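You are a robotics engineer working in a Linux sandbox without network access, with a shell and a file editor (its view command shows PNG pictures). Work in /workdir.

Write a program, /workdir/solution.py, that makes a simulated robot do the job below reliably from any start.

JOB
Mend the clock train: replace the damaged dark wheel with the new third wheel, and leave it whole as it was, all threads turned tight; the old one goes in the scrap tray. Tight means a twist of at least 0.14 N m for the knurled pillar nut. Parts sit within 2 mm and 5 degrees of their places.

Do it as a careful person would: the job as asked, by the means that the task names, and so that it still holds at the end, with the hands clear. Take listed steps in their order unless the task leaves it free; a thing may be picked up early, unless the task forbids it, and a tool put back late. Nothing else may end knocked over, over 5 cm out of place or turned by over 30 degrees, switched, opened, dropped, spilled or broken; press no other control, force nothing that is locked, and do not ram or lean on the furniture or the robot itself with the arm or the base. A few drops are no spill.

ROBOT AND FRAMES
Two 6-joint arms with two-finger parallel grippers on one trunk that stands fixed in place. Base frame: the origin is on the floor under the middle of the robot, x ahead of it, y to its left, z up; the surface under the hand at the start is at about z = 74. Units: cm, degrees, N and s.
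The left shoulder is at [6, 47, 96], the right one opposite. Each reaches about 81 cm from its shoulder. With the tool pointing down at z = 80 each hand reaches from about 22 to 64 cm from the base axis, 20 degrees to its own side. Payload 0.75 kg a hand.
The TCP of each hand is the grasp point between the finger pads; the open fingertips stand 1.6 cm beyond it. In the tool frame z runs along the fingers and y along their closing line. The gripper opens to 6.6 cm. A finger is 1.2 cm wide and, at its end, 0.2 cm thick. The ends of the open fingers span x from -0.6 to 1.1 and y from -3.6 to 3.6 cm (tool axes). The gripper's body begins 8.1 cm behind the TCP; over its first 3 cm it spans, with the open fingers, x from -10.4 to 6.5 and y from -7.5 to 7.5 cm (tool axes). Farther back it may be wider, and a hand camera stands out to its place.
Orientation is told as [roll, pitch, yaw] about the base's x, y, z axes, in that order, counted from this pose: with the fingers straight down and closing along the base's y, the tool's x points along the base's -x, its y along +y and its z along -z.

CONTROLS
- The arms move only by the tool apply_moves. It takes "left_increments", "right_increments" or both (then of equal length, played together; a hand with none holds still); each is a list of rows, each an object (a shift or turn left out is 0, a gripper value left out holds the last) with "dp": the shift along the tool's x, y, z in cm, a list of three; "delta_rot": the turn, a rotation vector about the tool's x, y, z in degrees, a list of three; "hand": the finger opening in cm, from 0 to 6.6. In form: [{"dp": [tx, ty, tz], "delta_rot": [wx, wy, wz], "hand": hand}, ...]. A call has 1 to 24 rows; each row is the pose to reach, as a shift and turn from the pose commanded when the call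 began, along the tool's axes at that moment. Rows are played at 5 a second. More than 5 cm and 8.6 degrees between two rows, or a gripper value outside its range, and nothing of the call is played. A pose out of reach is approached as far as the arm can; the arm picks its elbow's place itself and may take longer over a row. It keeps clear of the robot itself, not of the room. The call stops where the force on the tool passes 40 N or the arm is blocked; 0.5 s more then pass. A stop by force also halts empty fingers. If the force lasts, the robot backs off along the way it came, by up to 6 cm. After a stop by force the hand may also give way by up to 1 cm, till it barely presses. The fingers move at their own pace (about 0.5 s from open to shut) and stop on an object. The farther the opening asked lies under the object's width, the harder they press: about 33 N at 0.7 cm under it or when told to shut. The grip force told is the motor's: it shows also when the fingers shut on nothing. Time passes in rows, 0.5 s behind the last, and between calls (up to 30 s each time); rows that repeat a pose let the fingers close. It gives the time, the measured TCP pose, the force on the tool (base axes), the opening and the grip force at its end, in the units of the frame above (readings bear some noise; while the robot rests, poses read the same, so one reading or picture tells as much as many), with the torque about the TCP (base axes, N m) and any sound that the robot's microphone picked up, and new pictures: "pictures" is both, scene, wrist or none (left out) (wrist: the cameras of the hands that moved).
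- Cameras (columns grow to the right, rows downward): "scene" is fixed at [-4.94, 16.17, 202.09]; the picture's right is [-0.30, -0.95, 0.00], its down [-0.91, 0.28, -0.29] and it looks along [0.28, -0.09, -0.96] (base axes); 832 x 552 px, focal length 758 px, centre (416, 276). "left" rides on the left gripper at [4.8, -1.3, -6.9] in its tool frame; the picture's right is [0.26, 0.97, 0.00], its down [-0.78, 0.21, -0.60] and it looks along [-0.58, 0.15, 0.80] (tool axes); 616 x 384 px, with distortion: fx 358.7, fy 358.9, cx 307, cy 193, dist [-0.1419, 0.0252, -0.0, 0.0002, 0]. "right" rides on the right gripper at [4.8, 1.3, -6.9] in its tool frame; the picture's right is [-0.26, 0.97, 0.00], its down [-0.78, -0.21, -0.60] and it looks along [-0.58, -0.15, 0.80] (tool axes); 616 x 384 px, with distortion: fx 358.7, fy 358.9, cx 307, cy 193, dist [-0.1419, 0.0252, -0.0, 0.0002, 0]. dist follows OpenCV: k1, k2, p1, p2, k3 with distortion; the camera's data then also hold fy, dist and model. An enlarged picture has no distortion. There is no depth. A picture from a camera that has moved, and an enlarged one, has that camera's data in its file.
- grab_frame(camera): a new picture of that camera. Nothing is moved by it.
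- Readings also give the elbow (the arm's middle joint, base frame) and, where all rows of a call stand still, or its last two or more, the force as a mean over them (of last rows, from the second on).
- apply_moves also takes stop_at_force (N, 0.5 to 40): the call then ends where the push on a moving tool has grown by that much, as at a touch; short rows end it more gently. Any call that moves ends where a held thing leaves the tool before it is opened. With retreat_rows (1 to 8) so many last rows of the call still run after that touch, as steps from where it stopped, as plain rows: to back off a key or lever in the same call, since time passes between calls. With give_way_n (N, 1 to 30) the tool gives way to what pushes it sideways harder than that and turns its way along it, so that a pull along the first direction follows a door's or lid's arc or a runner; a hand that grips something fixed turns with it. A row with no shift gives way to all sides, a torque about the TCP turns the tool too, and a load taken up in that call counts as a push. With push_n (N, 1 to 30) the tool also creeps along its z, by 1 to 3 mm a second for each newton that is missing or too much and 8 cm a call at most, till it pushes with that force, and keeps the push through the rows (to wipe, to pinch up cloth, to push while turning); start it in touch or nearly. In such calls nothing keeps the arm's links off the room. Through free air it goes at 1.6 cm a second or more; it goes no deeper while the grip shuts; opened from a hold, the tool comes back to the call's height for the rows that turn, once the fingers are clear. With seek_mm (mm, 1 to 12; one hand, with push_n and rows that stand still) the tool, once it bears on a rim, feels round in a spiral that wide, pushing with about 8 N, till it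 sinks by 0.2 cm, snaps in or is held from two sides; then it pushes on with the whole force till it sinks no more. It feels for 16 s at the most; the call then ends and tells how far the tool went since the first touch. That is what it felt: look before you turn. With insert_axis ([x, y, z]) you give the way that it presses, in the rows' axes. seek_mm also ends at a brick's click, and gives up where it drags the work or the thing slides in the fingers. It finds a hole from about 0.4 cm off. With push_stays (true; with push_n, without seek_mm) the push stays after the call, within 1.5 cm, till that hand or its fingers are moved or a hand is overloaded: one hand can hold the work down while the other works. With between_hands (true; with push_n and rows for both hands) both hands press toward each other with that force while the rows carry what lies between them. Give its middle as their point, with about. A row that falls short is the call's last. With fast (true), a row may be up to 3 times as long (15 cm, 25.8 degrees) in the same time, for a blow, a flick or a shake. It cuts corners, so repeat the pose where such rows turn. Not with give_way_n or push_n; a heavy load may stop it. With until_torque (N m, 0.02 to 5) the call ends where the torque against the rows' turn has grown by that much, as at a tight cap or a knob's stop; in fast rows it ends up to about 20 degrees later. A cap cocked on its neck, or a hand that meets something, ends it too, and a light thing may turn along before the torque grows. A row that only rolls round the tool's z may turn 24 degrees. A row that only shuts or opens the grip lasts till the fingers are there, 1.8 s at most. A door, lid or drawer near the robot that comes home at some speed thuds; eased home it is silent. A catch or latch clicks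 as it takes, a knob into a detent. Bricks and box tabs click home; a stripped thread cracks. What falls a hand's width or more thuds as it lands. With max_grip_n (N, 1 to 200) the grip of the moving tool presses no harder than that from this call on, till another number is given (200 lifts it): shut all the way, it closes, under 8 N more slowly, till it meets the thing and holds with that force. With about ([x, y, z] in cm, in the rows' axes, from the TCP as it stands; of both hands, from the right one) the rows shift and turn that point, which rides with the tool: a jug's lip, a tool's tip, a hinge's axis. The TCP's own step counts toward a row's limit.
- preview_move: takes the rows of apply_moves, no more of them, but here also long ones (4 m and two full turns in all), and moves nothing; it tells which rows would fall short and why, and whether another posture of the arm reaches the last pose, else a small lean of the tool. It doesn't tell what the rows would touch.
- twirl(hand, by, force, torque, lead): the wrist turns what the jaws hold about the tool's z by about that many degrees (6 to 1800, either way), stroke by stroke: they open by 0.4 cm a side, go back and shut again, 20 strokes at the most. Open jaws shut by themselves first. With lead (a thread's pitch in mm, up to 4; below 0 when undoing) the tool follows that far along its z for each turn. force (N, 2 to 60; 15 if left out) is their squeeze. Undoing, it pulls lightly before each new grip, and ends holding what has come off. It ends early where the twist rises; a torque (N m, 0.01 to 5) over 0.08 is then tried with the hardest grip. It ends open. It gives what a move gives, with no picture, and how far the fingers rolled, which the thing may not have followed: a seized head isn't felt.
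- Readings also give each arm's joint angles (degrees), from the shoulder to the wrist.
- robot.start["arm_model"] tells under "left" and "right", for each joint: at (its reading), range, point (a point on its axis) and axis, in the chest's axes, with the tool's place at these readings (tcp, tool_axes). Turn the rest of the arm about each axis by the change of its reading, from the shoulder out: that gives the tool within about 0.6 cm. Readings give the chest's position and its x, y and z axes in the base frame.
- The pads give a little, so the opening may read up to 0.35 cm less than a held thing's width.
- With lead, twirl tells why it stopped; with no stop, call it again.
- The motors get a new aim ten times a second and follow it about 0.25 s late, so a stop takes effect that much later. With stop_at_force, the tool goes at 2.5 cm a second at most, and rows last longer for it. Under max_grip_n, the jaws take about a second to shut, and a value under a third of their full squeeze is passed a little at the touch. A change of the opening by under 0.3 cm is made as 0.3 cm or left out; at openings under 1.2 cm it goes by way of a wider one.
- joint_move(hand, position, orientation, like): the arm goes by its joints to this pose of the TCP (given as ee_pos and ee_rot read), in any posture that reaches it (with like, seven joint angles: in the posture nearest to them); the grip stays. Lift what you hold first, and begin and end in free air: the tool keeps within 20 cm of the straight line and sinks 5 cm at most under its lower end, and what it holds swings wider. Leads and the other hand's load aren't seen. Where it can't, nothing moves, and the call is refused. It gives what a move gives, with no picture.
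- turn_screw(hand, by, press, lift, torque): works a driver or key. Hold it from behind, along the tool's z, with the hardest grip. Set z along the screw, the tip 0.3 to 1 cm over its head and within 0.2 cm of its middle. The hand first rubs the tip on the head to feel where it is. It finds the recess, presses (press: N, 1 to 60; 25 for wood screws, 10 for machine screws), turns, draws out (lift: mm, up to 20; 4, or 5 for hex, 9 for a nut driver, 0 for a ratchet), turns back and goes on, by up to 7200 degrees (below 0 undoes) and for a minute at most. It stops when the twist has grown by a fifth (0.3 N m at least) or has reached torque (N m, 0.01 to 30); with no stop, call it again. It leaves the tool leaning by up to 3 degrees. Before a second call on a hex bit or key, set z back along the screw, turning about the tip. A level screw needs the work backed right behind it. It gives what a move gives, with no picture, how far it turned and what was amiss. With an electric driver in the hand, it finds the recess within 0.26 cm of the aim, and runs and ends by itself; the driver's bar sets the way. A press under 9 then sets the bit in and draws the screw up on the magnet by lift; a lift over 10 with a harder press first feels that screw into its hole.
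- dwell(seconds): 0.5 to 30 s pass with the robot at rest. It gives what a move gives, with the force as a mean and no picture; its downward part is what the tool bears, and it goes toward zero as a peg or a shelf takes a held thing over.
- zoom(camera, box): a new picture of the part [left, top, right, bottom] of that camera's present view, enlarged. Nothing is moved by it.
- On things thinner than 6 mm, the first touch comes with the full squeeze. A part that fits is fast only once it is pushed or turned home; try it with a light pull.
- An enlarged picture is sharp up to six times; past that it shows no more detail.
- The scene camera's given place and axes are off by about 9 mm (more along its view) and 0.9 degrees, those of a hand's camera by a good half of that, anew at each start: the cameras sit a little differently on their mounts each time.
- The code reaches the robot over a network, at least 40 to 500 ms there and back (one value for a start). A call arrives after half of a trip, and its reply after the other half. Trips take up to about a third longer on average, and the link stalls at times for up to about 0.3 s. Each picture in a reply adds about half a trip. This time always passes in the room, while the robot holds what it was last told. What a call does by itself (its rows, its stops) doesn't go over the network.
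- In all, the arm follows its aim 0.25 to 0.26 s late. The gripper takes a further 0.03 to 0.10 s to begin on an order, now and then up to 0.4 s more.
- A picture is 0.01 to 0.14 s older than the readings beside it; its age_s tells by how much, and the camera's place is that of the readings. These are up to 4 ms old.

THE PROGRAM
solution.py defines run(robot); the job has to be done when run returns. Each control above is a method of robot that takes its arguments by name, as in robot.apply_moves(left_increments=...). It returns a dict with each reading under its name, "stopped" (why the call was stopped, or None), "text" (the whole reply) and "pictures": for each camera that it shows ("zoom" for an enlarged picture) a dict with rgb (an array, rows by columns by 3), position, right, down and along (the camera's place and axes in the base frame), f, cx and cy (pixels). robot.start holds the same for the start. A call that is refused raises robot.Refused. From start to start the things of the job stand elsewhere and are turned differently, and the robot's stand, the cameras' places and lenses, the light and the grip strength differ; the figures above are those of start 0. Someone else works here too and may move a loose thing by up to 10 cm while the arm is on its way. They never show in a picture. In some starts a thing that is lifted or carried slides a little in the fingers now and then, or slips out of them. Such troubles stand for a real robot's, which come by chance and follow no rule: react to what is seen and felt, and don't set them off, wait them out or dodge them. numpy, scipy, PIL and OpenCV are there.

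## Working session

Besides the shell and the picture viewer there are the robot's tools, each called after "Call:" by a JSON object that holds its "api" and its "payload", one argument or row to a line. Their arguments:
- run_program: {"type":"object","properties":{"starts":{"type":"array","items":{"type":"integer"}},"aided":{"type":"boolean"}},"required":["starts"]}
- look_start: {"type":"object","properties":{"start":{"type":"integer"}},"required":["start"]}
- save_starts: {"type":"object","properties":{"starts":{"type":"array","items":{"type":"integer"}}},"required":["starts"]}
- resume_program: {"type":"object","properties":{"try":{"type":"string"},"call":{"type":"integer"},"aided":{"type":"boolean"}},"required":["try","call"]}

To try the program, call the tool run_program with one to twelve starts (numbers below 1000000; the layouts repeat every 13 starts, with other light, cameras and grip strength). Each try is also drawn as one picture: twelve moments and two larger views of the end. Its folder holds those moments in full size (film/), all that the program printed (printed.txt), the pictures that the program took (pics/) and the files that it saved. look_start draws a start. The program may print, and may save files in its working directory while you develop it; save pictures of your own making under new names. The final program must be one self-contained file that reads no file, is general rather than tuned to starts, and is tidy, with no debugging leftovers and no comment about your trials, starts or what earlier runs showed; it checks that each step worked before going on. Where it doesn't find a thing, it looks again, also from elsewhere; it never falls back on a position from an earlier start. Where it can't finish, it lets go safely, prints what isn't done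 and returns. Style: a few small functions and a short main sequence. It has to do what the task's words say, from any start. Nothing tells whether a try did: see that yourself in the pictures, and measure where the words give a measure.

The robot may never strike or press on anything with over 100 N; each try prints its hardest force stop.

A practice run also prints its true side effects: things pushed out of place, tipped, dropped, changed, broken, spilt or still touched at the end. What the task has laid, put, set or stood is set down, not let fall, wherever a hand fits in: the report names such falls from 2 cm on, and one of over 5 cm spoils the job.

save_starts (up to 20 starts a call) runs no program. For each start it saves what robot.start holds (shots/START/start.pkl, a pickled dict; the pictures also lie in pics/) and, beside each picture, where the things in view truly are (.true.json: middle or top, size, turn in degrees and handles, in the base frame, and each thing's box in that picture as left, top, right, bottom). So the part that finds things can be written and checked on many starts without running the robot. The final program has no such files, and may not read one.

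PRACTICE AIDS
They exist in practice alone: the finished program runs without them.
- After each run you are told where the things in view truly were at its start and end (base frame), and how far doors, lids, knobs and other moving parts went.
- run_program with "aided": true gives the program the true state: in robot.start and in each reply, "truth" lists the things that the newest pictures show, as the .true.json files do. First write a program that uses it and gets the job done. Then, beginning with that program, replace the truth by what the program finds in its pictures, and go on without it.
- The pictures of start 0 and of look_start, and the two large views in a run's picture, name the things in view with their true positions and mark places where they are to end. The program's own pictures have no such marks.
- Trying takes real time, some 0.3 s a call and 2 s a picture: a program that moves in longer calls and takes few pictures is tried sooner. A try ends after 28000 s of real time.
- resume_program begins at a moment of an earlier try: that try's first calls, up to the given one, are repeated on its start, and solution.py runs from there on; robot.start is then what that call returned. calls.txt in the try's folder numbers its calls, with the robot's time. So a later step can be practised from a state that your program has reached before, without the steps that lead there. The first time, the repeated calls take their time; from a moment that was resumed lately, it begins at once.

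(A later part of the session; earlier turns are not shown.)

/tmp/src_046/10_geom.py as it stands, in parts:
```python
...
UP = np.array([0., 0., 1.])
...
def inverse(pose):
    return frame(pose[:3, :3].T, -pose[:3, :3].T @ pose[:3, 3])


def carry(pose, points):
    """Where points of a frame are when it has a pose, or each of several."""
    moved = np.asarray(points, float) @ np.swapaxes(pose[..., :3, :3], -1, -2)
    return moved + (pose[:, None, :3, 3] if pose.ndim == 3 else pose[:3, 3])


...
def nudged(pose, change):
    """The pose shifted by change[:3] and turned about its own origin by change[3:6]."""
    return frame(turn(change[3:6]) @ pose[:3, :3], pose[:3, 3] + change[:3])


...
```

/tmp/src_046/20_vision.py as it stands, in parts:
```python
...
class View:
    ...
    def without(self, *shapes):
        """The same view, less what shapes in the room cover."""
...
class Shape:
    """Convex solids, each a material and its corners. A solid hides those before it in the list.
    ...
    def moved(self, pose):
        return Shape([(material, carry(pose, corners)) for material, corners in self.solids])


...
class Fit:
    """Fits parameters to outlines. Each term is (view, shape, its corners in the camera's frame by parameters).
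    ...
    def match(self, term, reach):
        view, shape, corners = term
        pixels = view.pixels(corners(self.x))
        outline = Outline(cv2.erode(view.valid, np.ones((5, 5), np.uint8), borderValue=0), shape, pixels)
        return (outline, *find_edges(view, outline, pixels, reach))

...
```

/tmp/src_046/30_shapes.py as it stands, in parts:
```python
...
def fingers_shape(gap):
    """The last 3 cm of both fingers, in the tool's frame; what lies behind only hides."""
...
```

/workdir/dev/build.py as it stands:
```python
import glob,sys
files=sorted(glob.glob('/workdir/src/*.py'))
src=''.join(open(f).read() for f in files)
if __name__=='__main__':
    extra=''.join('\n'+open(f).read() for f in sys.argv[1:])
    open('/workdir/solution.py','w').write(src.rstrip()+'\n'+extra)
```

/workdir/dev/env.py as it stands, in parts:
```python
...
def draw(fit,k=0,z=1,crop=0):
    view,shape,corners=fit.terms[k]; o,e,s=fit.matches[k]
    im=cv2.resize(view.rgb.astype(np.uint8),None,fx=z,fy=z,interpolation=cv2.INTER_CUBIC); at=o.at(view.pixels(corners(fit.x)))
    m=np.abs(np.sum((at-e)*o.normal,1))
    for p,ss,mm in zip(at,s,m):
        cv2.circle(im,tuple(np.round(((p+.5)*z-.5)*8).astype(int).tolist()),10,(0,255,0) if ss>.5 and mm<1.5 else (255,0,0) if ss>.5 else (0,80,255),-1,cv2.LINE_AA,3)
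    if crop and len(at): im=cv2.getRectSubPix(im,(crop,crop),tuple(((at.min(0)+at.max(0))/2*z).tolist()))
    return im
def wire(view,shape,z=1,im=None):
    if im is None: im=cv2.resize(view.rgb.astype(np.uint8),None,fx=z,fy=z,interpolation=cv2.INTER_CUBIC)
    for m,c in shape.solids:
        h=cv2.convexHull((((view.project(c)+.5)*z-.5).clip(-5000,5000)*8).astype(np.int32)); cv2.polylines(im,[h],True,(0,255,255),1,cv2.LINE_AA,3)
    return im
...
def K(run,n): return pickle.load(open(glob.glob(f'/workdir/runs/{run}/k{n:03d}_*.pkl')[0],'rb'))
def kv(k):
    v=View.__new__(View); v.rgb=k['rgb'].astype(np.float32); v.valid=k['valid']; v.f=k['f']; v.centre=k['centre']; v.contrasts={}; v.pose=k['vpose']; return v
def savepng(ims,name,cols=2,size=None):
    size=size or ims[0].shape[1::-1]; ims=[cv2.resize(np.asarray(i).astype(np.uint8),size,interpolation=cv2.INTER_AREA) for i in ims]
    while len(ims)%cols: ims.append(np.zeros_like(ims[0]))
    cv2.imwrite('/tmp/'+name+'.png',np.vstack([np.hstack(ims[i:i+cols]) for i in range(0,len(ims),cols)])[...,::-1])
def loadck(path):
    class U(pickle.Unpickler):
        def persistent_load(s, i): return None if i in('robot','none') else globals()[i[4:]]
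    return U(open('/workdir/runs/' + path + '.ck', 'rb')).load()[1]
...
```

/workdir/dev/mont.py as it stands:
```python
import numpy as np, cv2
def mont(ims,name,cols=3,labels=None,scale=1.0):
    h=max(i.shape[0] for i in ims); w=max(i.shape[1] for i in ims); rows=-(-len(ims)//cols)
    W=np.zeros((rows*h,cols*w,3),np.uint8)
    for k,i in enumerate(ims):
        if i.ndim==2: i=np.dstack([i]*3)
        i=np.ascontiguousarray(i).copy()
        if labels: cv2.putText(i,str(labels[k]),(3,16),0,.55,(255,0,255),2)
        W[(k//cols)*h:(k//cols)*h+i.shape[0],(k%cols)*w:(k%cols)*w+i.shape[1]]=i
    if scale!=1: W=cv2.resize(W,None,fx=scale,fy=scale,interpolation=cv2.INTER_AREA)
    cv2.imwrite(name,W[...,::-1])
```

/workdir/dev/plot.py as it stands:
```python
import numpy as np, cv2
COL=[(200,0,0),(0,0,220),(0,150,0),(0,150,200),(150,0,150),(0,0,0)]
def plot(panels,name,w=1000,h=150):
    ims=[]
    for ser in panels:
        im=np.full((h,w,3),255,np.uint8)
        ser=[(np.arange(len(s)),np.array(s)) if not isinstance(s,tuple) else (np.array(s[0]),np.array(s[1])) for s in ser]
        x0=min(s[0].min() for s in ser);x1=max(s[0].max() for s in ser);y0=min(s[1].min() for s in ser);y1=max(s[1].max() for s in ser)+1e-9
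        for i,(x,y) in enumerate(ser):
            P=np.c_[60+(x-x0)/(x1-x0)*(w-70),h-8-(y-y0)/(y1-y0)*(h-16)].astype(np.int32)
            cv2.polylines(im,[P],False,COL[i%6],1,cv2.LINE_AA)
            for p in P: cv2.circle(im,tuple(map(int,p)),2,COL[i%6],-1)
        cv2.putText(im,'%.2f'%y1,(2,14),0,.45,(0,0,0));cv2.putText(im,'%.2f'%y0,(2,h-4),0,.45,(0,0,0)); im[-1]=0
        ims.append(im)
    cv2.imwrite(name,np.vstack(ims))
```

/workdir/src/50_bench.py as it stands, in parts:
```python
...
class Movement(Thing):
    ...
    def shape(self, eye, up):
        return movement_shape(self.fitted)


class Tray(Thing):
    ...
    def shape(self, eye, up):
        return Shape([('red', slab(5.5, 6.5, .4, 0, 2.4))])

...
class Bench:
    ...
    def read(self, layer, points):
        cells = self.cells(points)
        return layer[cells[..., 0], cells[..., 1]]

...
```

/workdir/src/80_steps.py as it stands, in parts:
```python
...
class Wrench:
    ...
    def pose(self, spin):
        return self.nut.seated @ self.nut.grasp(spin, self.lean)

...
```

```bash
cd /workdir; python3 dev/sum.py 51 | cut -c1-420
```

```text
051_start141 
  [take first 38 04:25] off s! s! s! [take second 147] off [take train 261] [take escape 294] [scra damaged 341] o! 
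  [fit new 392 04:35] s! s! s! s! g! p0.25 [fit escape 473] p-0.01 [fit train 526] p0.08 [fit second 579] seek[-0.11 -0.03 0.59] dt 18.7 held T [fit first 715] s! s! seek[ 0.16 -0.02 0.12] dt 18.9 held T
051_start148 
  [take first 30 04:25] off <thud> **Trying again: the first pillar nut slipped out of the fingers.** o! s! g! [take second 258] off [take train 371] **Trying again: the train bridge slipped out of the fingers.** o! o! o! o! o! o! o! o! o! o! [take escape 507] s! s! s! [scra damaged 553] 
  [fit new 602 04:41] s! s! **Trying again: the new wheel slipped out of the fingers.** s! s! g! p0.27 [fit escape 683] s! s! s! s! s! p0.01 [fit train 811] p-0.05 [fit second 864] **Trying again: the second pillar nut slipped out of the fingers.** seek[ 0.05 -0.04 0.36] dt 19.2 held T! T [fit first 1055] g! seek[-0.04 -0.01 0.42] dt 11.0 held T! T
051_start149 
  [take first 24 04:25] off [take second 122] off [take train 222] [take escape 251] [scra damaged 288] 
  [fit new 329 04:34] g! p0.17 [fit escape 366] s! p0.68 p0.56 p0.57 p0.65 p0.59 p0.62 p0.66 p0.68 p0.65 p0.65 STR:new9.7 s! g! s! s! s! g! s! s! s! s! s! p0.76 p0.64 p0.62 p0.64 p0.65 p0.61 p0.65 p0.59 p0.62 p0.68 s! p0.68 p0.66 p0.65 p0.53 p0.57 p0.56 p0.64 p0.67 p0.68 p0.69 **Trying again: the escape wheel does not go into its place.** STR:new9.9 STR:cen4.5 s! g! p0.35 g! p0.60 p0.51 p0.54 g! p0.55 p0.47 p0.47 p0.
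051_start150 
  [take first 23 04:25] s! off s! [take second 180] off [take train 270] [take escape 296] s! s! s! [scra damaged 329] 
  [fit new 370 04:36] g! p0.20 [fit escape 409] s! s! p-0.01 [fit train 447] p0.06 [fit second 487] seek[-0.02 -0.02 0.55] dt 13.3 held T [fit first 611] seek[-0.04 0.01 0.52] dt 10.3 held T
051_start151 
  [take first 27 04:25] s! off s! s! s! [take second 189] off [take train 290] [take escape 316] s! s! s! [scra damaged 353] s! s! s! 
  [fit new 394 04:36] s! s! g! p0.17 [fit escape 467] s! s! g! p0.01 [fit train 505] p-0.08 [fit second 548] seek[0. 0.01 0.54] dt 18.5 held T [fit first 684] s! seek[-0.18 -0.02 0.54] dt 18.5 held T
051_start152 
  [take first 27 04:26] off [take second 214] off [take train 312] [take escape 340] [scra damaged 376] 
  [fit new 419 04:37] p0.85 p0.55 p0.51 p0.51 p0.51 p0.03 [fit escape 574] s! p0.56 p-0.03 [fit train 625] p0.07 [fit second 667] seek[-0.03 0.03 0.47] dt 10.2 held T [fit first 788] seek[-0.02 -0.02 0.37] dt 10.2 held T
051_start153 o! 
  [take first 26 04:26] s! off [take second 254] off s! s! s! [take train 357] [take escape 383] [scra damaged 424] s! s! 
  [fit new 469 04:38] s! g! p0.14 [fit escape 544] g! p-0.12 [fit train 616] p0.04 [fit second 660] s! s! seek[-0.12 -0.05 0.53] dt 18.3 held T [fit first 787] seek[-0.04 -0.03 0.48] dt 8.6 held T
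051_start154 
  [take first 27 04:25] off [take second 129] off [take train 237] [take escape 265] [scra damaged 307] 
  [fit new 350 04:34] g! p0.18 [fit escape 392] s! p0.53 p0.65 p0.01 [fit train 459] p0.08 [fit second 503] seek[-0.15 -0.04 0.64] dt 18.4 held T [fit first 636] seek[ 0.05 -0.05 0.28] dt 18.7 held T
051_start155 
  [take first 32 04:25] off s! s! s! [take second 142] off s! s! s! [take train 262] [take escape 300] [scra damaged 348] 
  [fit new 400 04:35] s! o! o! o! p0.17 [fit escape 523] s! p0.55 p0.03 [fit train 632] p-0.02 [fit second 683] s! s! seek[-0.13 -0.05 0.57] dt 18.8 held T [fit first 833] seek[-0.04 0.01 0.54] dt 11.1 held T
051_start156 
  [take first 31 04:26] off s! [take second 132] off [take train 238] **Trying again: the train bridge slipped out of the fingers.** [take escape 299] s! s! s! s! [scra damaged 342] s! s! s! o! 
  [fit new 396 04:36] s! g! p0.70 g! p0.57 g! p0.59 g! p0.59 g! p0.60 g! p0.57 g! p0.58 g! p0.57 g! p0.56 g! p0.60 s! s! s! s! STR:cen3.9 s! s! g! p0.28 [fit escape 664] s! g! s! s! s! s! s! s! p0.36 s! p0.03 [fit train 753] p0.09 [fit second 797] seek[-0.05 -0.05 0.35] dt 18.4 held T [fit first 938] **Trying again: the first pillar nut slipped out of the fingers.** seek[-0.02 -0.06 0.49] dt 12.1 held T
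051_start157 
  [take first 30 04:26] off [take second 135] off [take train 251] [take escape 284] s! [scra damaged 328] 
  [fit new 373 04:35] g! p0.19 [fit escape 415] s! s! p0.14 [fit train 464] p0.12 [fit second 515] seek[0.06 0.02 0.61] dt 8.2 held T [fit first 651] seek[0.04 0.03 0.38] dt 18.8 held T
051_start518 o! o! 
  [take first 37 04:26] off [take second 144] off [take train 250] [take escape 281] STR:esc16.4 STR:esc10.2 STR:esc16.4 STR:esc16.4 s! [scra damaged 419] 
  [fit new 463 04:37] g! p0.71 p0.10 [fit escape 520] s! p0.07 [fit train 568] STR:esc16.4 STR:esc16.4 STR:esc14.6 STR:esc16.4 STR:esc11.6 p0.40 p0.39 p0.37 p0.47 p0.38 p0.42 p0.41 p1.16 p1.11 p1.22 STR:esc16.4 STR:esc16.4 STR:esc16.4 STR:esc16.4 STR:esc16.4 p0.40 p0.35 p0.35 p1.26 p0.38 p0.35 p0.35 p1.32 p0.43 p1.33 STR:esc16.4 STR:esc16.4 STR:esc11.3 STR:esc16.4 STR:esc16.4 **Trying again: the train bridge slipped 
```

```bash
cd /workdir; sed -n '/== fit escape/,/== fit train/p' runs/051_start149/log.txt | grep "PECK\|gauge\|spot\|STRAI" | cut -c1-150 | head -32; echo; grep "stands\|STRAI" runs/051_start518/log.txt | cut -c1-100 | head -24
```

```text
  spot k40 escape wheel True [49.28 -3.76 75.14] az -70 tilt 73 sup 0.65 n 87 cpu 0.7
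  spot k42 escape wheel True [49.21 -3.56 74.89] az -72 tilt 73 sup 0.77 n 130 cpu 0.8
  gauge True [-0.14 -0.03  0.31  0.14  0.67  0.1 ] at [-3.64 -0.03  5.7 ] sup 0.89 n 59 tilt 69.0 err(tool) [ 0.02  0.05 -0.02] tilt 68
  spot k46 escape wheel True [48.   -3.87 75.11] az -76 tilt 75 sup 0.75 n 128 cpu 0.7
  spot k48 escape wheel True [48.03 -3.9  74.94] az -77 tilt 72 sup 0.77 n 124 cpu 0.7
  gauge True [-0.01 -0.    0.16  0.01  2.99 -0.01] at [-4.42 -0.    4.26] sup 0.94 n 30 tilt 67.1 err(tool) [-0.16  0.08  0.16] tilt 69
  spot k52 escape wheel True [47.88 -5.52 74.94] az -78 tilt 73 sup 0.78 n 126 cpu 0.7
  spot k54 escape wheel True [47.82 -5.6  74.99] az -79 tilt 73 sup 0.83 n 131 cpu 0.7
  gauge True [ 0.02 -0.06  0.17  0.2   0.51 -0.11] at [ 3.23 -0.06  6.11] sup 0.70 n 107 tilt 73.3 err(tool) [0.16 0.   0.04] tilt 71
  gauge True [-0.14  0.01 -0.   -0.32 -0.22  0.71] at [ 3.09 -0.04  6.11] sup 0.77 n 109 tilt 0.3 err(tool) [ 0.52  0.19 -0.03] tilt 2
  gauge True [-0.19 -0.    0.32  0.11 -2.87 -0.03] at [ 2.9  -0.04  6.43] sup 0.34 n 49 tilt 3.3 err(tool) [ 0.53  0.15 -0.23] tilt 2
 PECK k58 aim [ 0. -0.  0.] is [-0.21  0.17  0.68] rise 0.68 err(tool) [ 0.57  0.17 -0.26] tilt 2
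  gauge True [ 0.02 -0.03  0.06  0.15  0.68 -0.18] at [ 2.92 -0.07  6.48] sup 0.36 n 53 tilt 0.5 err(tool) [ 0.6   0.16 -0.27] tilt 2
 PECK k60 aim [ 0.01 -0.06  0.08] is [-0.24  0.13  0.64] rise 0.56 err(tool) [ 0.61  0.15 -0.34] tilt 1
  gauge True [ 0.    0.01 -0.   -0.1   0.02 -0.04] at [ 2.93 -0.06  6.48] sup 0.37 n 54 tilt 0.4 err(tool) [ 0.58  0.15 -0.29] tilt 2
 PECK k62 aim [-0.02  0.05  0.08] is [-0.38  0.25  0.65] rise 0.57 err(tool) [ 0.63  0.14 -0.34] tilt 2
  gauge True [ 0.16 -0.02 -0.14  0.23  1.72 -0.07] at [ 3.09 -0.08  6.34] sup 0.38 n 58 tilt 1.5 err(tool) [ 0.59  0.2  -0.25] tilt 2
 PECK k64 aim [ 0.04 -0.18  0.08] is [-0.17 -0.15  0.73] rise 0.65 err(tool) [ 0.6   0.11 -0.25] tilt 1
  gauge True [-0.02  0.02  0.06 -0.12 -0.    0.15] at [ 3.06 -0.07  6.39] sup 0.36 n 53 tilt 0.5 err(tool) [ 0.64  0.12 -0.29] tilt 2
 PECK k66 aim [-0.11 -0.1   0.08] is [-0.15  0.07  0.67] rise 0.59 err(tool) [ 0.64  0.22 -0.34] tilt 2
  gauge True [ 0.08  0.01 -0.08 -0.06  0.82 -0.05] at [ 3.14 -0.05  6.31] sup 0.36 n 53 tilt 0.7 err(tool) [ 0.53  0.13 -0.31] tilt 2
 PECK k68 aim [ 0.12 -0.03  0.08] is [-0.06  0.14  0.7 ] rise 0.62 err(tool) [ 0.61  0.22 -0.31] tilt 1
  gauge True [ 0.1   0.01 -0.09 -0.01  0.78 -0.23] at [ 3.24 -0.05  6.23] sup 0.38 n 56 tilt 0.6 err(tool) [ 0.57  0.14 -0.2 ] tilt 1
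 PECK k70 aim [-0.15  0.12  0.08] is [-0.36  0.23  0.74] rise 0.66 err(tool) [ 0.48  0.17 -0.18] tilt 0
  gauge True [ 0.02 -0.01 -0.03  0.05  0.1  -0.18] at [ 3.26 -0.06  6.19] sup 0.38 n 57 tilt 0.1 err(tool) [ 0.53  0.16 -0.16] tilt 1
 PECK k72 aim [ 0.16 -0.25  0.08] is [-0.1  -0.02  0.76] rise 0.68 err(tool) [ 0.62  0.08 -0.25] tilt 1
  gauge True [ 0.05 -0.06  0.02  0.38  1.06 -0.24] at [ 3.31 -0.12  6.22] sup 0.43 n 64 tilt 1.0 err(tool) [ 0.64  0.13 -0.25] tilt 2
 PECK k74 aim [0.05 0.17 0.08] is [-0.22  0.41  0.73] rise 0.65 err(tool) [ 0.6   0.16 -0.3 ] tilt 2
  gauge True [ 0.06 -0.03 -0.03  0.18  1.05 -0.18] at [ 3.37 -0.15  6.19] sup 0.48 n 72 tilt 1.0 err(tool) [ 0.6   0.14 -0.33] tilt 2
 PECK k76 aim [-0.03 -0.3   0.08] is [-0.3   0.02  0.73] rise 0.65 err(tool) [ 0.67  0.21 -0.36] tilt 2
  spot k79 escape wheel True [48.03 -6.91 75.02] az -79 tilt 73 sup 0.80 n 130 cpu 0.7
 STRAIGHTEN new wheel 9.7 [('cen', 2), ('thi', 9), ('esc', 71), ('dam', 60)] t 572.8

  stands escape wheel 16.4 0.86
  stands damaged wheel 1.1 0.91
  stands centre wheel 1.1 0.83
 STRAIGHTEN escape wheel 16.4 [('thi', 28)] t 290.0
  stands escape wheel 10.2 0.86
  stands damaged wheel 1.5 0.87
  stands centre wheel 1.1 0.81
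 STRAIGHTEN escape wheel 10.2 [('thi', 28), ('esc', 10)] t 312.3
  stands escape wheel 16.4 0.86
  stands damaged wheel 1.5 0.88
  stands centre wheel 1.8 0.81
 STRAIGHTEN escape wheel 16.4 [('thi', 28)] t 336.6
  stands escape wheel 16.4 0.87
  stands damaged wheel 1.8 0.87
  stands centre wheel 1.1 0.82
 STRAIGHTEN escape wheel 16.4 [('thi', 28), ('esc', 11)] t 360.7
  stands escape wheel 1.1 0.88
  stands damaged wheel 1.1 0.88
  stands centre wheel 1.8 0.81
  stands damaged wheel 1.8 0.86
  stands centre wheel 1.8 0.81
  stands centre wheel 1.1 0.81
  stands new wheel 1.5 0.85
  stands centre wheel 1.8 0.80
```

```bash
cd /workdir && sed -n '/== fit escape/,/== fit train/p' runs/051_start149/log.txt | grep "sight k5[4-9]\|sight k6[0-3]" | cut -c1-150; cat > /tmp/a.py <<'E'
exec(open('/workdir/dev/env.py').read())
ims=[]
w=loadck('051_start149/held3'); part=w.parts[3]
for n in (56,57):
    k=K('051_start149',n); v=kv(k); print(k['tag'],k['side'])
    sh=Shape(k['solids'])+part.shape(carry(inverse(k['hold']),k['mount'][:3,3]),UP).moved(k['pose']@k['hold'])
    ims+=[cv2.resize(v.rgb,None,fx=1.3,fy=1.3),wire(v,sh,1.3)]
savepng(ims,'a',2)
E
python3 /tmp/a.py
```

```text
  sight k55 r t 440.8 True [ 0.04 -0.05  0.02  0.1  -0.11  0.05] sup 0.81 n 226 sd [0.02 0.04 0.07]
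  sight k56 r t 447.6 False [-0.07  0.04 -0.08 -0.42  0.09 -0.09] sup 0.92 n 12 sd [0.25 0.16 0.27]
  sight k57 r t 451.0 True [-0.02 -0.02  0.03  0.62  0.04  0.14] sup 0.75 n 54 sd [0.13 0.04 0.08]
  sight k59 r t 461.7 True [ 0.01  0.    0.02  0.04 -0.02 -0.01] sup 0.81 n 55 sd [0.11 0.03 0.08]
  sight k61 r t 470.9 True [-0.01 -0.02  0.    0.   -0.   -0.01] sup 0.68 n 49 sd [0.11 0.03 0.08]
  sight k63 r t 483.2 True [ 0.01  0.02  0.01  0.   -0.02 -0.  ] sup 0.75 n 54 sd [0.1  0.03 0.08]
look right
look right
```

View /tmp/a.png

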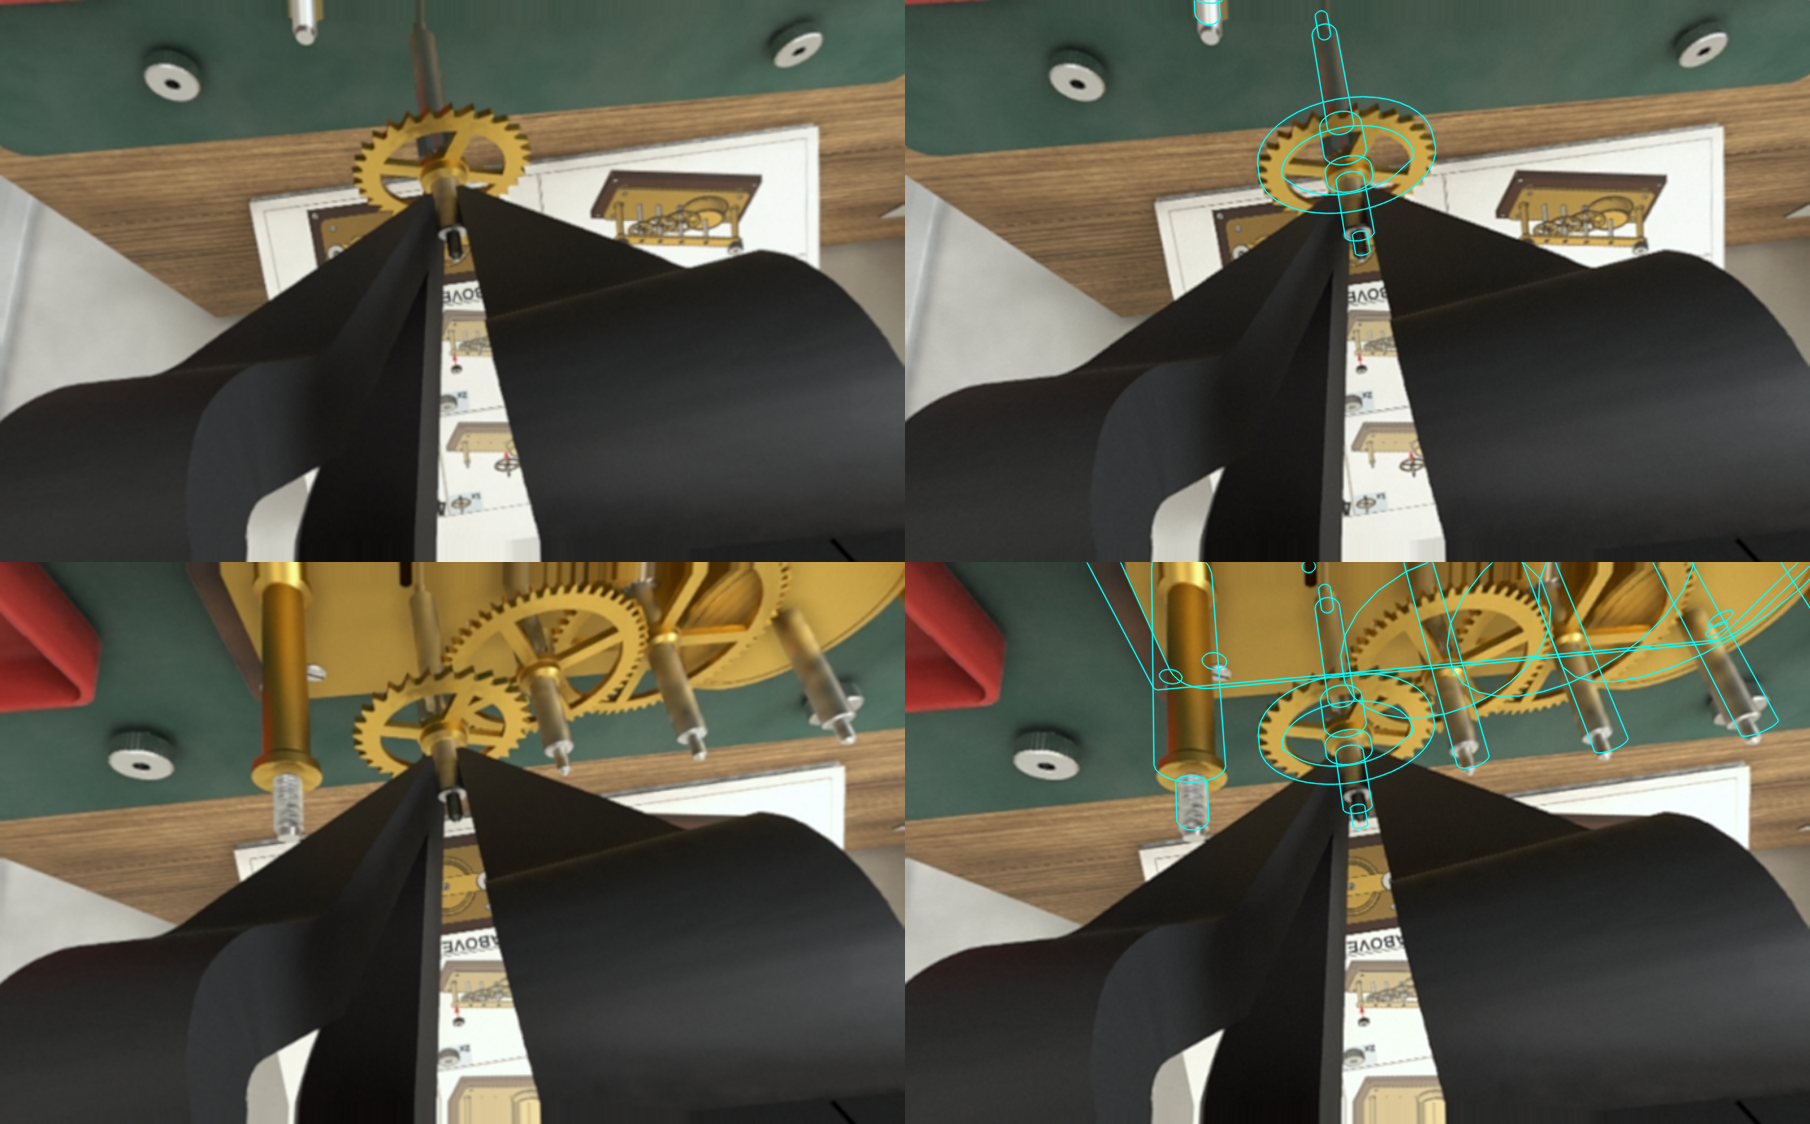

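```bash
cd /workdir && cat > dev/first.py <<'E'
import glob,re,sys,numpy as np
np.set_printoptions(precision=2,suppress=True,linewidth=160)
rows=[]
for f in sorted(glob.glob('/workdir/runs/%s_start*/log.txt'%sys.argv[1])):
    step=None; S=[]; G=[]; first=False
    for l in open(f):
        if l.startswith('=='): step=l.split()[2]
        if l.startswith('CHECKPOINT held'): first=True
        m=re.match(r'  sight k(\d+) (\w) t \S+ (\w+) .* sup (\S+) n (\d+)',l)
        if m: S.append((int(m[5])*(m[3]=='True'),m[1],m[2]))
        m=re.match(r'  gauge (\w+) .* sup (\S+) n (\d+)',l)
        if m: G.append(int(m[3])*(m[1]=='True'))
        m=re.match(r' PECK k(\d+).*rise (\S+) err\(tool\) \[(.*?)\]',l)
        if m and first and step in('new','escape'):
            first=False; rows.append((S[-1][0],S[-2][0],G[-1],G[-2],float(m[2]),*map(float,m[3].split()),f[14:-8]+'/'+S[-1][1]+S[-1][2]+' '+step))
A=np.array([r[:8] for r in rows])
for lo,hi in((0,60),(60,90),(90,130),(130,180),(180,999)):
    a=A[(A[:,0]>=lo)&(A[:,0]<hi)]
    if len(a): print('n',lo,hi,len(a),'miss',np.sum(a[:,4]>.3),'rms',np.sqrt(np.mean(a[:,5:]**2,0)),'mean',a[:,5:].mean(0),'n before',np.median(a[:,1]))
for r in rows:
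    if r[4]>.3: print(r[:4],r[4],np.array(r[5:8]),r[8])
E
python3 dev/first.py '0[345][0136]'; grep -n "def movement_shape" -A28 src/30_shapes.py; sed -n '/^def wheel_shape/,/^def /p' src/30_shapes.py
```

```text
n 0 60 31 miss 12 rms [0.25 0.07 0.14] mean [ 0.18  0.   -0.02] n before 0.0
n 60 90 22 miss 6 rms [0.17 0.04 0.2 ] mean [0.13 0.01 0.04] n before 54.0
n 90 130 27 miss 5 rms [0.14 0.04 0.14] mean [0.12 0.   0.04] n before 72.0
n 130 180 29 miss 4 rms [0.1  0.03 0.18] mean [ 0.08 -0.    0.15] n before 139.0
n 180 999 1 miss 1 rms [0.04 0.01 0.23] mean [0.04 0.01 0.23] n before 128.0
(80, 100, 0, 65) 0.66 [ 0.05 -0.03  0.05] 030_start33/44r escape
(164, 144, 0, 115) 0.74 [-0.   -0.05  0.27] 030_start35/40r new
(106, 72, 0, 65) 0.69 [ 0.1  -0.04  0.05] 030_start35/48r escape
(75, 24, 0, 123) 0.61 [ 0.06 -0.01  0.09] 030_start36/52r new
(30, 0, 0, 66) 0.67 [ 0.07 -0.01  0.03] 030_start37/47l escape
(23, 0, 0, 63) 0.72 [0.07 0.06 0.1 ] 030_start39/61l escape
(104, 36, 0, 73) 0.6 [ 0.13 -0.01 -0.09] 031_start34/50r escape
(188, 128, 0, 101) 0.82 [0.04 0.01 0.23] 031_start41/46r new
(142, 130, 0, 118) 0.77 [-0.    0.05  0.19] 031_start46/38r new
(74, 29, 0, 0) 0.68 [-0.13 -0.01  0.2 ] 043_start61/44r escape
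(106, 185, 0, 133) 0.82 [ 0.04 -0.04  0.23] 043_start63/41l new
(46, 0, 0, 0) 0.71 [ 0.06 -0.06  0.09] 043_start65/55l escape
(31, 69, 0, 78) 0.74 [ 0.03 -0.05  0.15] 043_start66/43l escape
(80, 154, 0, 127) 0.67 [0.39 0.02 0.54] 043_start69/37l new
(32, 0, 0, 45) 0.68 [ 0.09 -0.13  0.03] 046_start143/70r escape
(103, 27, 57, 110) 0.53 [ 0.32 -0.01 -0.29] 046_start146/44r escape
(54, 0, 49, 109) 0.68 [ 0.57  0.17 -0.26] 051_start149/57r escape
(48, 0, 48, 112) 0.76 [ 0.58  0.13 -0.2 ] 051_start149/97r escape
(51, 0, 55, 107) 0.68 [ 0.56  0.17 -0.26] 051_start149/124r escape
(48, 0, 0, 108) 0.35 [ 0.48 -0.03  0.09] 051_start149/164r escape
(53, 0, 53, 108) 0.79 [ 0.57  0.11 -0.15] 051_start149/210r escape
(171, 31, 72, 118) 0.85 [0.07 0.04 0.25] 051_start152/48r new
(153, 126, 54, 111) 0.56 [ 0.19 -0.05 -0.14] 051_start152/64r escape
(78, 0, 62, 111) 0.53 [ 0.31  0.   -0.29] 051_start154/43r escape
(71, 0, 59, 85) 0.55 [ 0.36 -0.05 -0.29] 051_start155/62r escape
(56, 0, 0, 110) 0.7 [ 0.29  0.03 -0.05] 051_start156/51l new
(0, 0, 46, 67) 0.36 [ 0.24  0.   -0.42] 051_start156/105l escape
(104, 115, 0, 106) 0.71 [ 0.08 -0.01  0.2 ] 051_start518/43l new
100:def movement_shape(fitted):
101-    """The movement with those of its wheels, its bridge and its nuts (named by their x) that are fitted."""
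102-    solids = [('wood', slab(11.2, 5.48, .15, 0, 1))]
103-    solids += [('steel', circle(.36, 1.15, a * 10.4, b * 4.7)) for a, b in CORNERS]
104-    solids += [('brass', slab(10, 4.2, 1, 1.8, PLATE_TOP))]
105-    solids += [('steel', circle(.36, PLATE_TOP, a * 8.6, b * 3)) for a, b in CORNERS]
106-    wheels = [name for name in ARBORS if name in fitted | {'barrel'}]
107-    solids += [('no brass', circle(.17, PLATE_TOP, ARBORS[name])) for name in ARBORS if name not in wheels]
108-    for name in wheels:
109-        radius, low, high = DISCS[name]
110-        solids += [(None, cylinder(radius + TEETH, WHEEL_SEAT + low, WHEEL_SEAT + high, ARBORS[name])),
111-                   (None, cylinder(.35, PLATE_TOP, 8.2, ARBORS[name]))]
112-    solids += [(None, cylinder(.7, PLATE_TOP, BRIDGE_SEAT, x)) for x in PILLARS]
113-    if 'bridge' in fitted:
114-        solids += bridge_shape().moved(frame(position=UP * BRIDGE_SEAT)).solids
115-    for x in PILLARS:
116-        stud = np.vstack([cylinder(.3, NUT_SEAT, STUD_TOP - .1, x), circle(.22, STUD_TOP, x)])
117-        solids += [(None, cylinder(1.15, NUT_SEAT, 9.4, x)) if x in fitted else ('steel', stud)]
118-    return Shape(solids)
def wheel_shape(name, material, eye):
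    """A wheel as seen from a point: the nearer solids come last."""
    radius, low, high = DISCS[name]
    lower = [('arbor', cylinder(.15, 0, .6)), ('arbor', cylinder(.3, .6, low - .9)),
             ('arbor', cylinder(.47, low - .9, low - .2))]
    upper = [(None, cylinder(.5, high, high + .25)), ('arbor', cylinder(.3, high + .25, 6)),
             ('arbor', cylinder(.15, 6, 6.4))]
    disc, toward = [(material, cylinder(radius + TEETH, low, high, sides=48))], unit(eye - UP * low)
    if abs(toward[2]) > .35:
        opening = circle(OPENINGS[name], low, sides=48)
        opening[opening[:, :2] @ toward[:2] * toward[2] > 0, 2] = high
        disc.append(('no ' + material, opening))
    return Shape(lower + disc + upper if toward[2] > 0 else upper[::-1] + disc + lower[::-1])


def movement_shape(fitted):
```

```bash
cd /workdir && cat > /tmp/a.py <<'E'
import glob,re,sys,numpy as np
np.set_printoptions(precision=2,suppress=True,linewidth=160)
rows=[]
V=lambda s:np.array(s.split(),float)
for f in sorted(glob.glob('/workdir/runs/0[45][1356]_start*/log.txt')):
    step=None; n=0
    for l in open(f):
        if l.startswith('=='): step=l.split()[1:3]
        if l.startswith('CHECKPOINT held'): n=0; ok=True
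        m=re.match(r'  gauge (\w+) \[(.*?)\] at \[(.*?)\] sup (\S+) n (\d+) tilt (\S+) err\(tool\) \[(.*?)\]',l)
        if m and step and step[0]=='fit' and step[1] in('new','escape') and float(m[6])<15:
            n+=1
            if n==2: rows.append((m[1]=='True',float(m[4]),int(m[5]),*V(m[2])[[0,2,4]],*V(m[7]),*prev,f[14:17],f[14:-8],step[1]))
            prev=V(m[7])
for runs in(('041','043'),('045','046','051')):
  for part in('new','escape'):
    for lo,hi in((0,0),(0,.5),(.5,.65),(.65,1)):
        a=np.array([r[:12] for r in rows if r[12] in runs and r[14]==part and (not r[0] if hi==0 else r[0] and lo<r[1]<=hi)],float)
        if len(a): print(runs[0],part,lo,hi,len(a),'change',a[:,3:6].mean(0),'err',a[:,6:9].mean(0),a[:,6:9].std(0),'before',a[:,9:12].mean(0),a[:,9:12].std(0))
E
python3 /tmp/a.py; diff /tmp/src_043/20_vision.py src/20_vision.py; diff /tmp/src_043/30_shapes.py src/30_shapes.py
```

```text
041 new 0 0 12 change [0. 0. 0.] err [0.06 0.02 0.2 ] [0.08 0.02 0.12] before [0.04 0.   0.19] [0.07 0.04 0.06]
041 escape 0 0 12 change [0. 0. 0.] err [ 0.04 -0.    0.06] [0.08 0.05 0.1 ] before [0.07 0.03 0.08] [0.06 0.04 0.1 ]
045 new 0 0 26 change [0. 0. 0.] err [0.05 0.01 0.2 ] [0.07 0.03 0.07] before [0.06 0.01 0.2 ] [0.08 0.04 0.08]
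045 new 0 0.5 3 change [-0.08  0.04 -1.14] err [ 0.04 -0.01  0.22] [0.05 0.03 0.04] before [ 0.   -0.01  0.18] [0.02 0.02 0.03]
045 escape 0 0 7 change [0. 0. 0.] err [0.12 0.01 0.03] [0.15 0.04 0.07] before [0.15 0.01 0.02] [0.12 0.04 0.08]
045 escape 0 0.5 23 change [-0.12  0.14 -1.59] err [ 0.24  0.06 -0.14] [0.15 0.08 0.12] before [ 0.21  0.05 -0.04] [0.14 0.07 0.1 ]
67a68,73
>     def gleam(self, points):
>         """How far some points in the room stand out in blue, as a steel arbor does from brass and mat: -1 to 1."""
>         scale = self.f / np.linalg.norm(np.reshape(points, (-1, 3))[0] - self.pose[:3, 3])
>         fine, coarse = (cv2.GaussianBlur(self.rgb[..., 2], (0, 0), size * scale) for size in (.1, .5))
>         return sample(np.tanh((fine - coarse) / 40) * self.valid, self.project(points))
> 
288,289c294,296
<     fits = [refine(view, shape_from, swung(pose, pads[:3, 3], pads[:3, 1] * tilt), pads, [.3, .05, .3, 1.2, 8, 1.2],
<                    (14, 9, 5, 3, 3)) for tilt in tilts]
---
>     starts = [shifted(swung(pose, pads[:3, 3], pads[:3, 1] * tilt), pads[:3, 0] * slide)
>               for tilt in tilts for slide in (0, -.5, .5)]
>     fits = [refine(view, shape_from, start, pads, [.3, .05, .3, 1.2, 8, 1.2], (14, 9, 5, 3, 3)) for start in starts]
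291c298
<     return fit.pose if fit.support > .4 and fit.merit > 15 else None
---
>     return fit.pose if fit.merit > 15 else None
12c12
< TEETH, OPENINGS = .24, {'third': 1.93, 'escape': 1.3}
---
> TEETH, OPENINGS = .24, {'centre': 2.3, 'third': 1.93, 'escape': 1.42}
14c14
< FINGERTIP = np.array([.25, 0, 1.6])
---
> FINGERTIP, FULL_GAP = np.array([.25, 0, 1.6]), 6.6
101c101
<     """The movement with those of 'third', 'escape', 'bridge' and the nuts (named by their x) that are fitted."""
---
>     """The movement with those of its wheels, its bridge and its nuts (named by their x) that are fitted."""
106c106
<     wheels = [name for name in ARBORS if name in fitted | {'barrel', 'centre'}]
---
>     wheels = [name for name in ARBORS if name in fitted | {'barrel'}]
```

```bash
cd /workdir && cat dev/gset.py; echo; cat dev/pecks.py | head -20; sed -n 1,20p src/30_shapes.py
```

```text
"""collect in-hand pictures of wheels and bridge with truth -> /tmp/gset.pkl"""
exec(open('/workdir/dev/env.py').read())
import re
out=[]
for d in sorted(glob.glob('/workdir/runs/0[34][0-9]_start*')):
    if d[14:17] not in ('031','039','041','043'): continue
    try: L=open(d+'/log.txt').read().split('\n')
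    except: continue
    n=None
    for l in L:
        m=re.match(r'  sight k(\d+)',l)
        if m: n=int(m[1])
        m=re.match(r'  gauge (\w+) \[(.*?)\] at \[(.*?)\] sup (\S+) n (\d+) tilt (\S+) err\(tool\) \[(.*?)\] tilt (\d+)',l)
        if m:
            k=K(d[14:],n)
            if k['part']: out.append(dict(run=d[14:],n=n,part=k['part'],ok=m[1]=='True',change=np.array(m[2].split(),float),sup=float(m[4]),tilt=float(m[6]),err=np.array(m[7].split(),float),true=int(m[8])))
pickle.dump(out,open('/tmp/gset.pkl','wb'))
for name in ('escape','new','damaged','train'):
    S=[o for o in out if o['part'].startswith(name)]
    up=[o for o in S if o['tilt']<15]
    print(name,len(S),'ok',np.mean([o['ok'] for o in S]).round(2),'upright',len(up),'ok',np.mean([o['ok'] for o in up] or [0]).round(2), 'tilt err ok',np.bincount([int(abs(o['tilt']-o['true'])+.5) for o in up if o['ok']]),'fail',np.bincount([int(abs(o['tilt']-o['true'])+.5) for o in up if not o['ok']]), 'lying',np.bincount([int(abs(o['tilt']-o['true'])+.5) for o in S if o['tilt']>=15]))

"""peck statistics: python3 dev/pecks.py GLOB"""
import sys,glob,re
for d in sorted(glob.glob(f'/workdir/runs/{sys.argv[1]}_start*')):
    try: L=open(d+'/log.txt').read().split('\n')
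    except Exception: continue
    cur=None; out={}; 
    for l in L:
        if l.startswith('== '): cur=' '.join(l.split()[1:3])
        elif 'PECK' in l:
            m=re.search(r'rise (\S+)',l); t=re.search(r'tilt (\d+)$',l)
            out.setdefault(cur,[]).append((float(m[1]),int(t[1]) if t else -1))
    s=' | '.join(k[4:7]+' '+' '.join('%.1f/%d'%x for x in v[:11]) for k,v in out.items() if k and (len(v)>1 or v[0][1]>2))
    print(d[14:],len(out),s[:230])


# ---------------------------------------------------------------- what the things look like
# The movement's frame: x along the train from the barrel to the escape wheel, z up from the table top.
# A loose part's frame has its origin in the middle of its underside (a wheel's: at its lower pivot's end).

TABLE = 74.0
PLATE_TOP, WHEEL_SEAT, BRIDGE_SEAT, NUT_SEAT, STUD_TOP = 2.2, 1.6, 7.6, 8.0, 8.95
PILLARS = (-8.7, 8.7)
ARBORS = {'barrel': -4.2, 'centre': -.476, 'third': 2.747, 'escape': 5.58}
DISCS = {'barrel': (3.1, .7, 2.5), 'centre': (2.6, 2.8, 3.05), 'third': (2.2, 3.5, 3.75), 'escape': (1.65, 4.2, 4.45)}
TEETH, OPENINGS = .24, {'centre': 2.3, 'third': 1.93, 'escape': 1.42}
CORNERS = [(a, b) for a in (-1, 1) for b in (-1, 1)]
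FINGERTIP, FULL_GAP = np.array([.25, 0, 1.6]), 6.6


def circle(radius, z, x=0., y=0., sides=24):
    around = np.linspace(0, 2 * np.pi, sides, endpoint=False)
    return np.c_[x + radius * np.cos(around), y + radius * np.sin(around), np.full(sides, z)]
```

```bash
cd /workdir && cat > /tmp/a.py <<'E'
exec(open('/workdir/dev/env.py').read())
w=loadck('051_start149/held3'); part=w.parts[3]; ims=[]
for n in (57,):
    k=K('051_start149',n); v=kv(k); shape=Shape(k['solids']); pose=k['pose']; mount=k['mount']
    load=part.shape(carry(inverse(k['hold']),mount[:3,3]),UP).moved(k['hold'])
    seen=v.without((fingers_shape(k['gap'])+load).moved(pose))
    terms=[(seen,shape,lambda x: carry(inverse(nudged(pose,x)@mount),shape.points))]
    for start,re in (((0,0,0),(8,5,3,3)),((0,0,0),(14,8,5,3,3)),((-.4,0,0),(8,5,3,3)),((-.4,0,0),(14,8,5,3,3))):
        f=Fit(terms,[.3,.3,.3,.7,.7,.7],np.r_[start,0,0,0],re); print(f.x,f.support,f.count,np.sqrt(np.diag(f.doubt)))
        ims.append(draw(f,0,2)[:330])
    print(pose[:3,:3],mount[:3,3])
savepng([ims[0],ims[-1]],'a',1)
E
python3 /tmp/a.py; grep "mount" runs/051_start149/log.txt
```

```text
[-0.1  -0.    0.1   0.35 -0.06 -0.14] 0.7428571428571429 52.0 [0.2  0.06 0.12 0.2  0.66 0.48]
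[-0.1  -0.    0.1   0.35 -0.07 -0.15] 0.7464788732394366 53.0 [0.2  0.06 0.12 0.19 0.65 0.47]
[-0.14  0.03 -0.25 -0.54  0.45 -0.31] 0.9117647058823529 62.0 [0.09 0.03 0.12 0.26 0.54 0.42]
[-0.14  0.03 -0.25 -0.54  0.45 -0.31] 0.9117647058823529 62.0 [0.09 0.03 0.12 0.26 0.54 0.42]
[[-0.8  -0.25  0.55]
 [-0.2   0.97  0.15]
 [-0.57  0.01 -0.82]] [ 4.68  1.18 -7.  ]
  mount left True [-0.08 -0.01 -0.18  0.12 -0.08  0.15] sup 0.97
  mount right True [-0.05 -0.03 -0.11  0.01 -0.01 -0.09] sup 0.99
   >> stopped in row 8 (right hand): the torque grew by the amount asked
   >> stopped in row 5 (right hand): the torque grew by the amount asked
   >> stopped in row 8 (left hand): the torque grew by the amount asked
   >> stopped in row 3 (left hand): the torque grew by the amount asked
   >> stopped in row 8 (left hand): the torque grew by the amount asked
```

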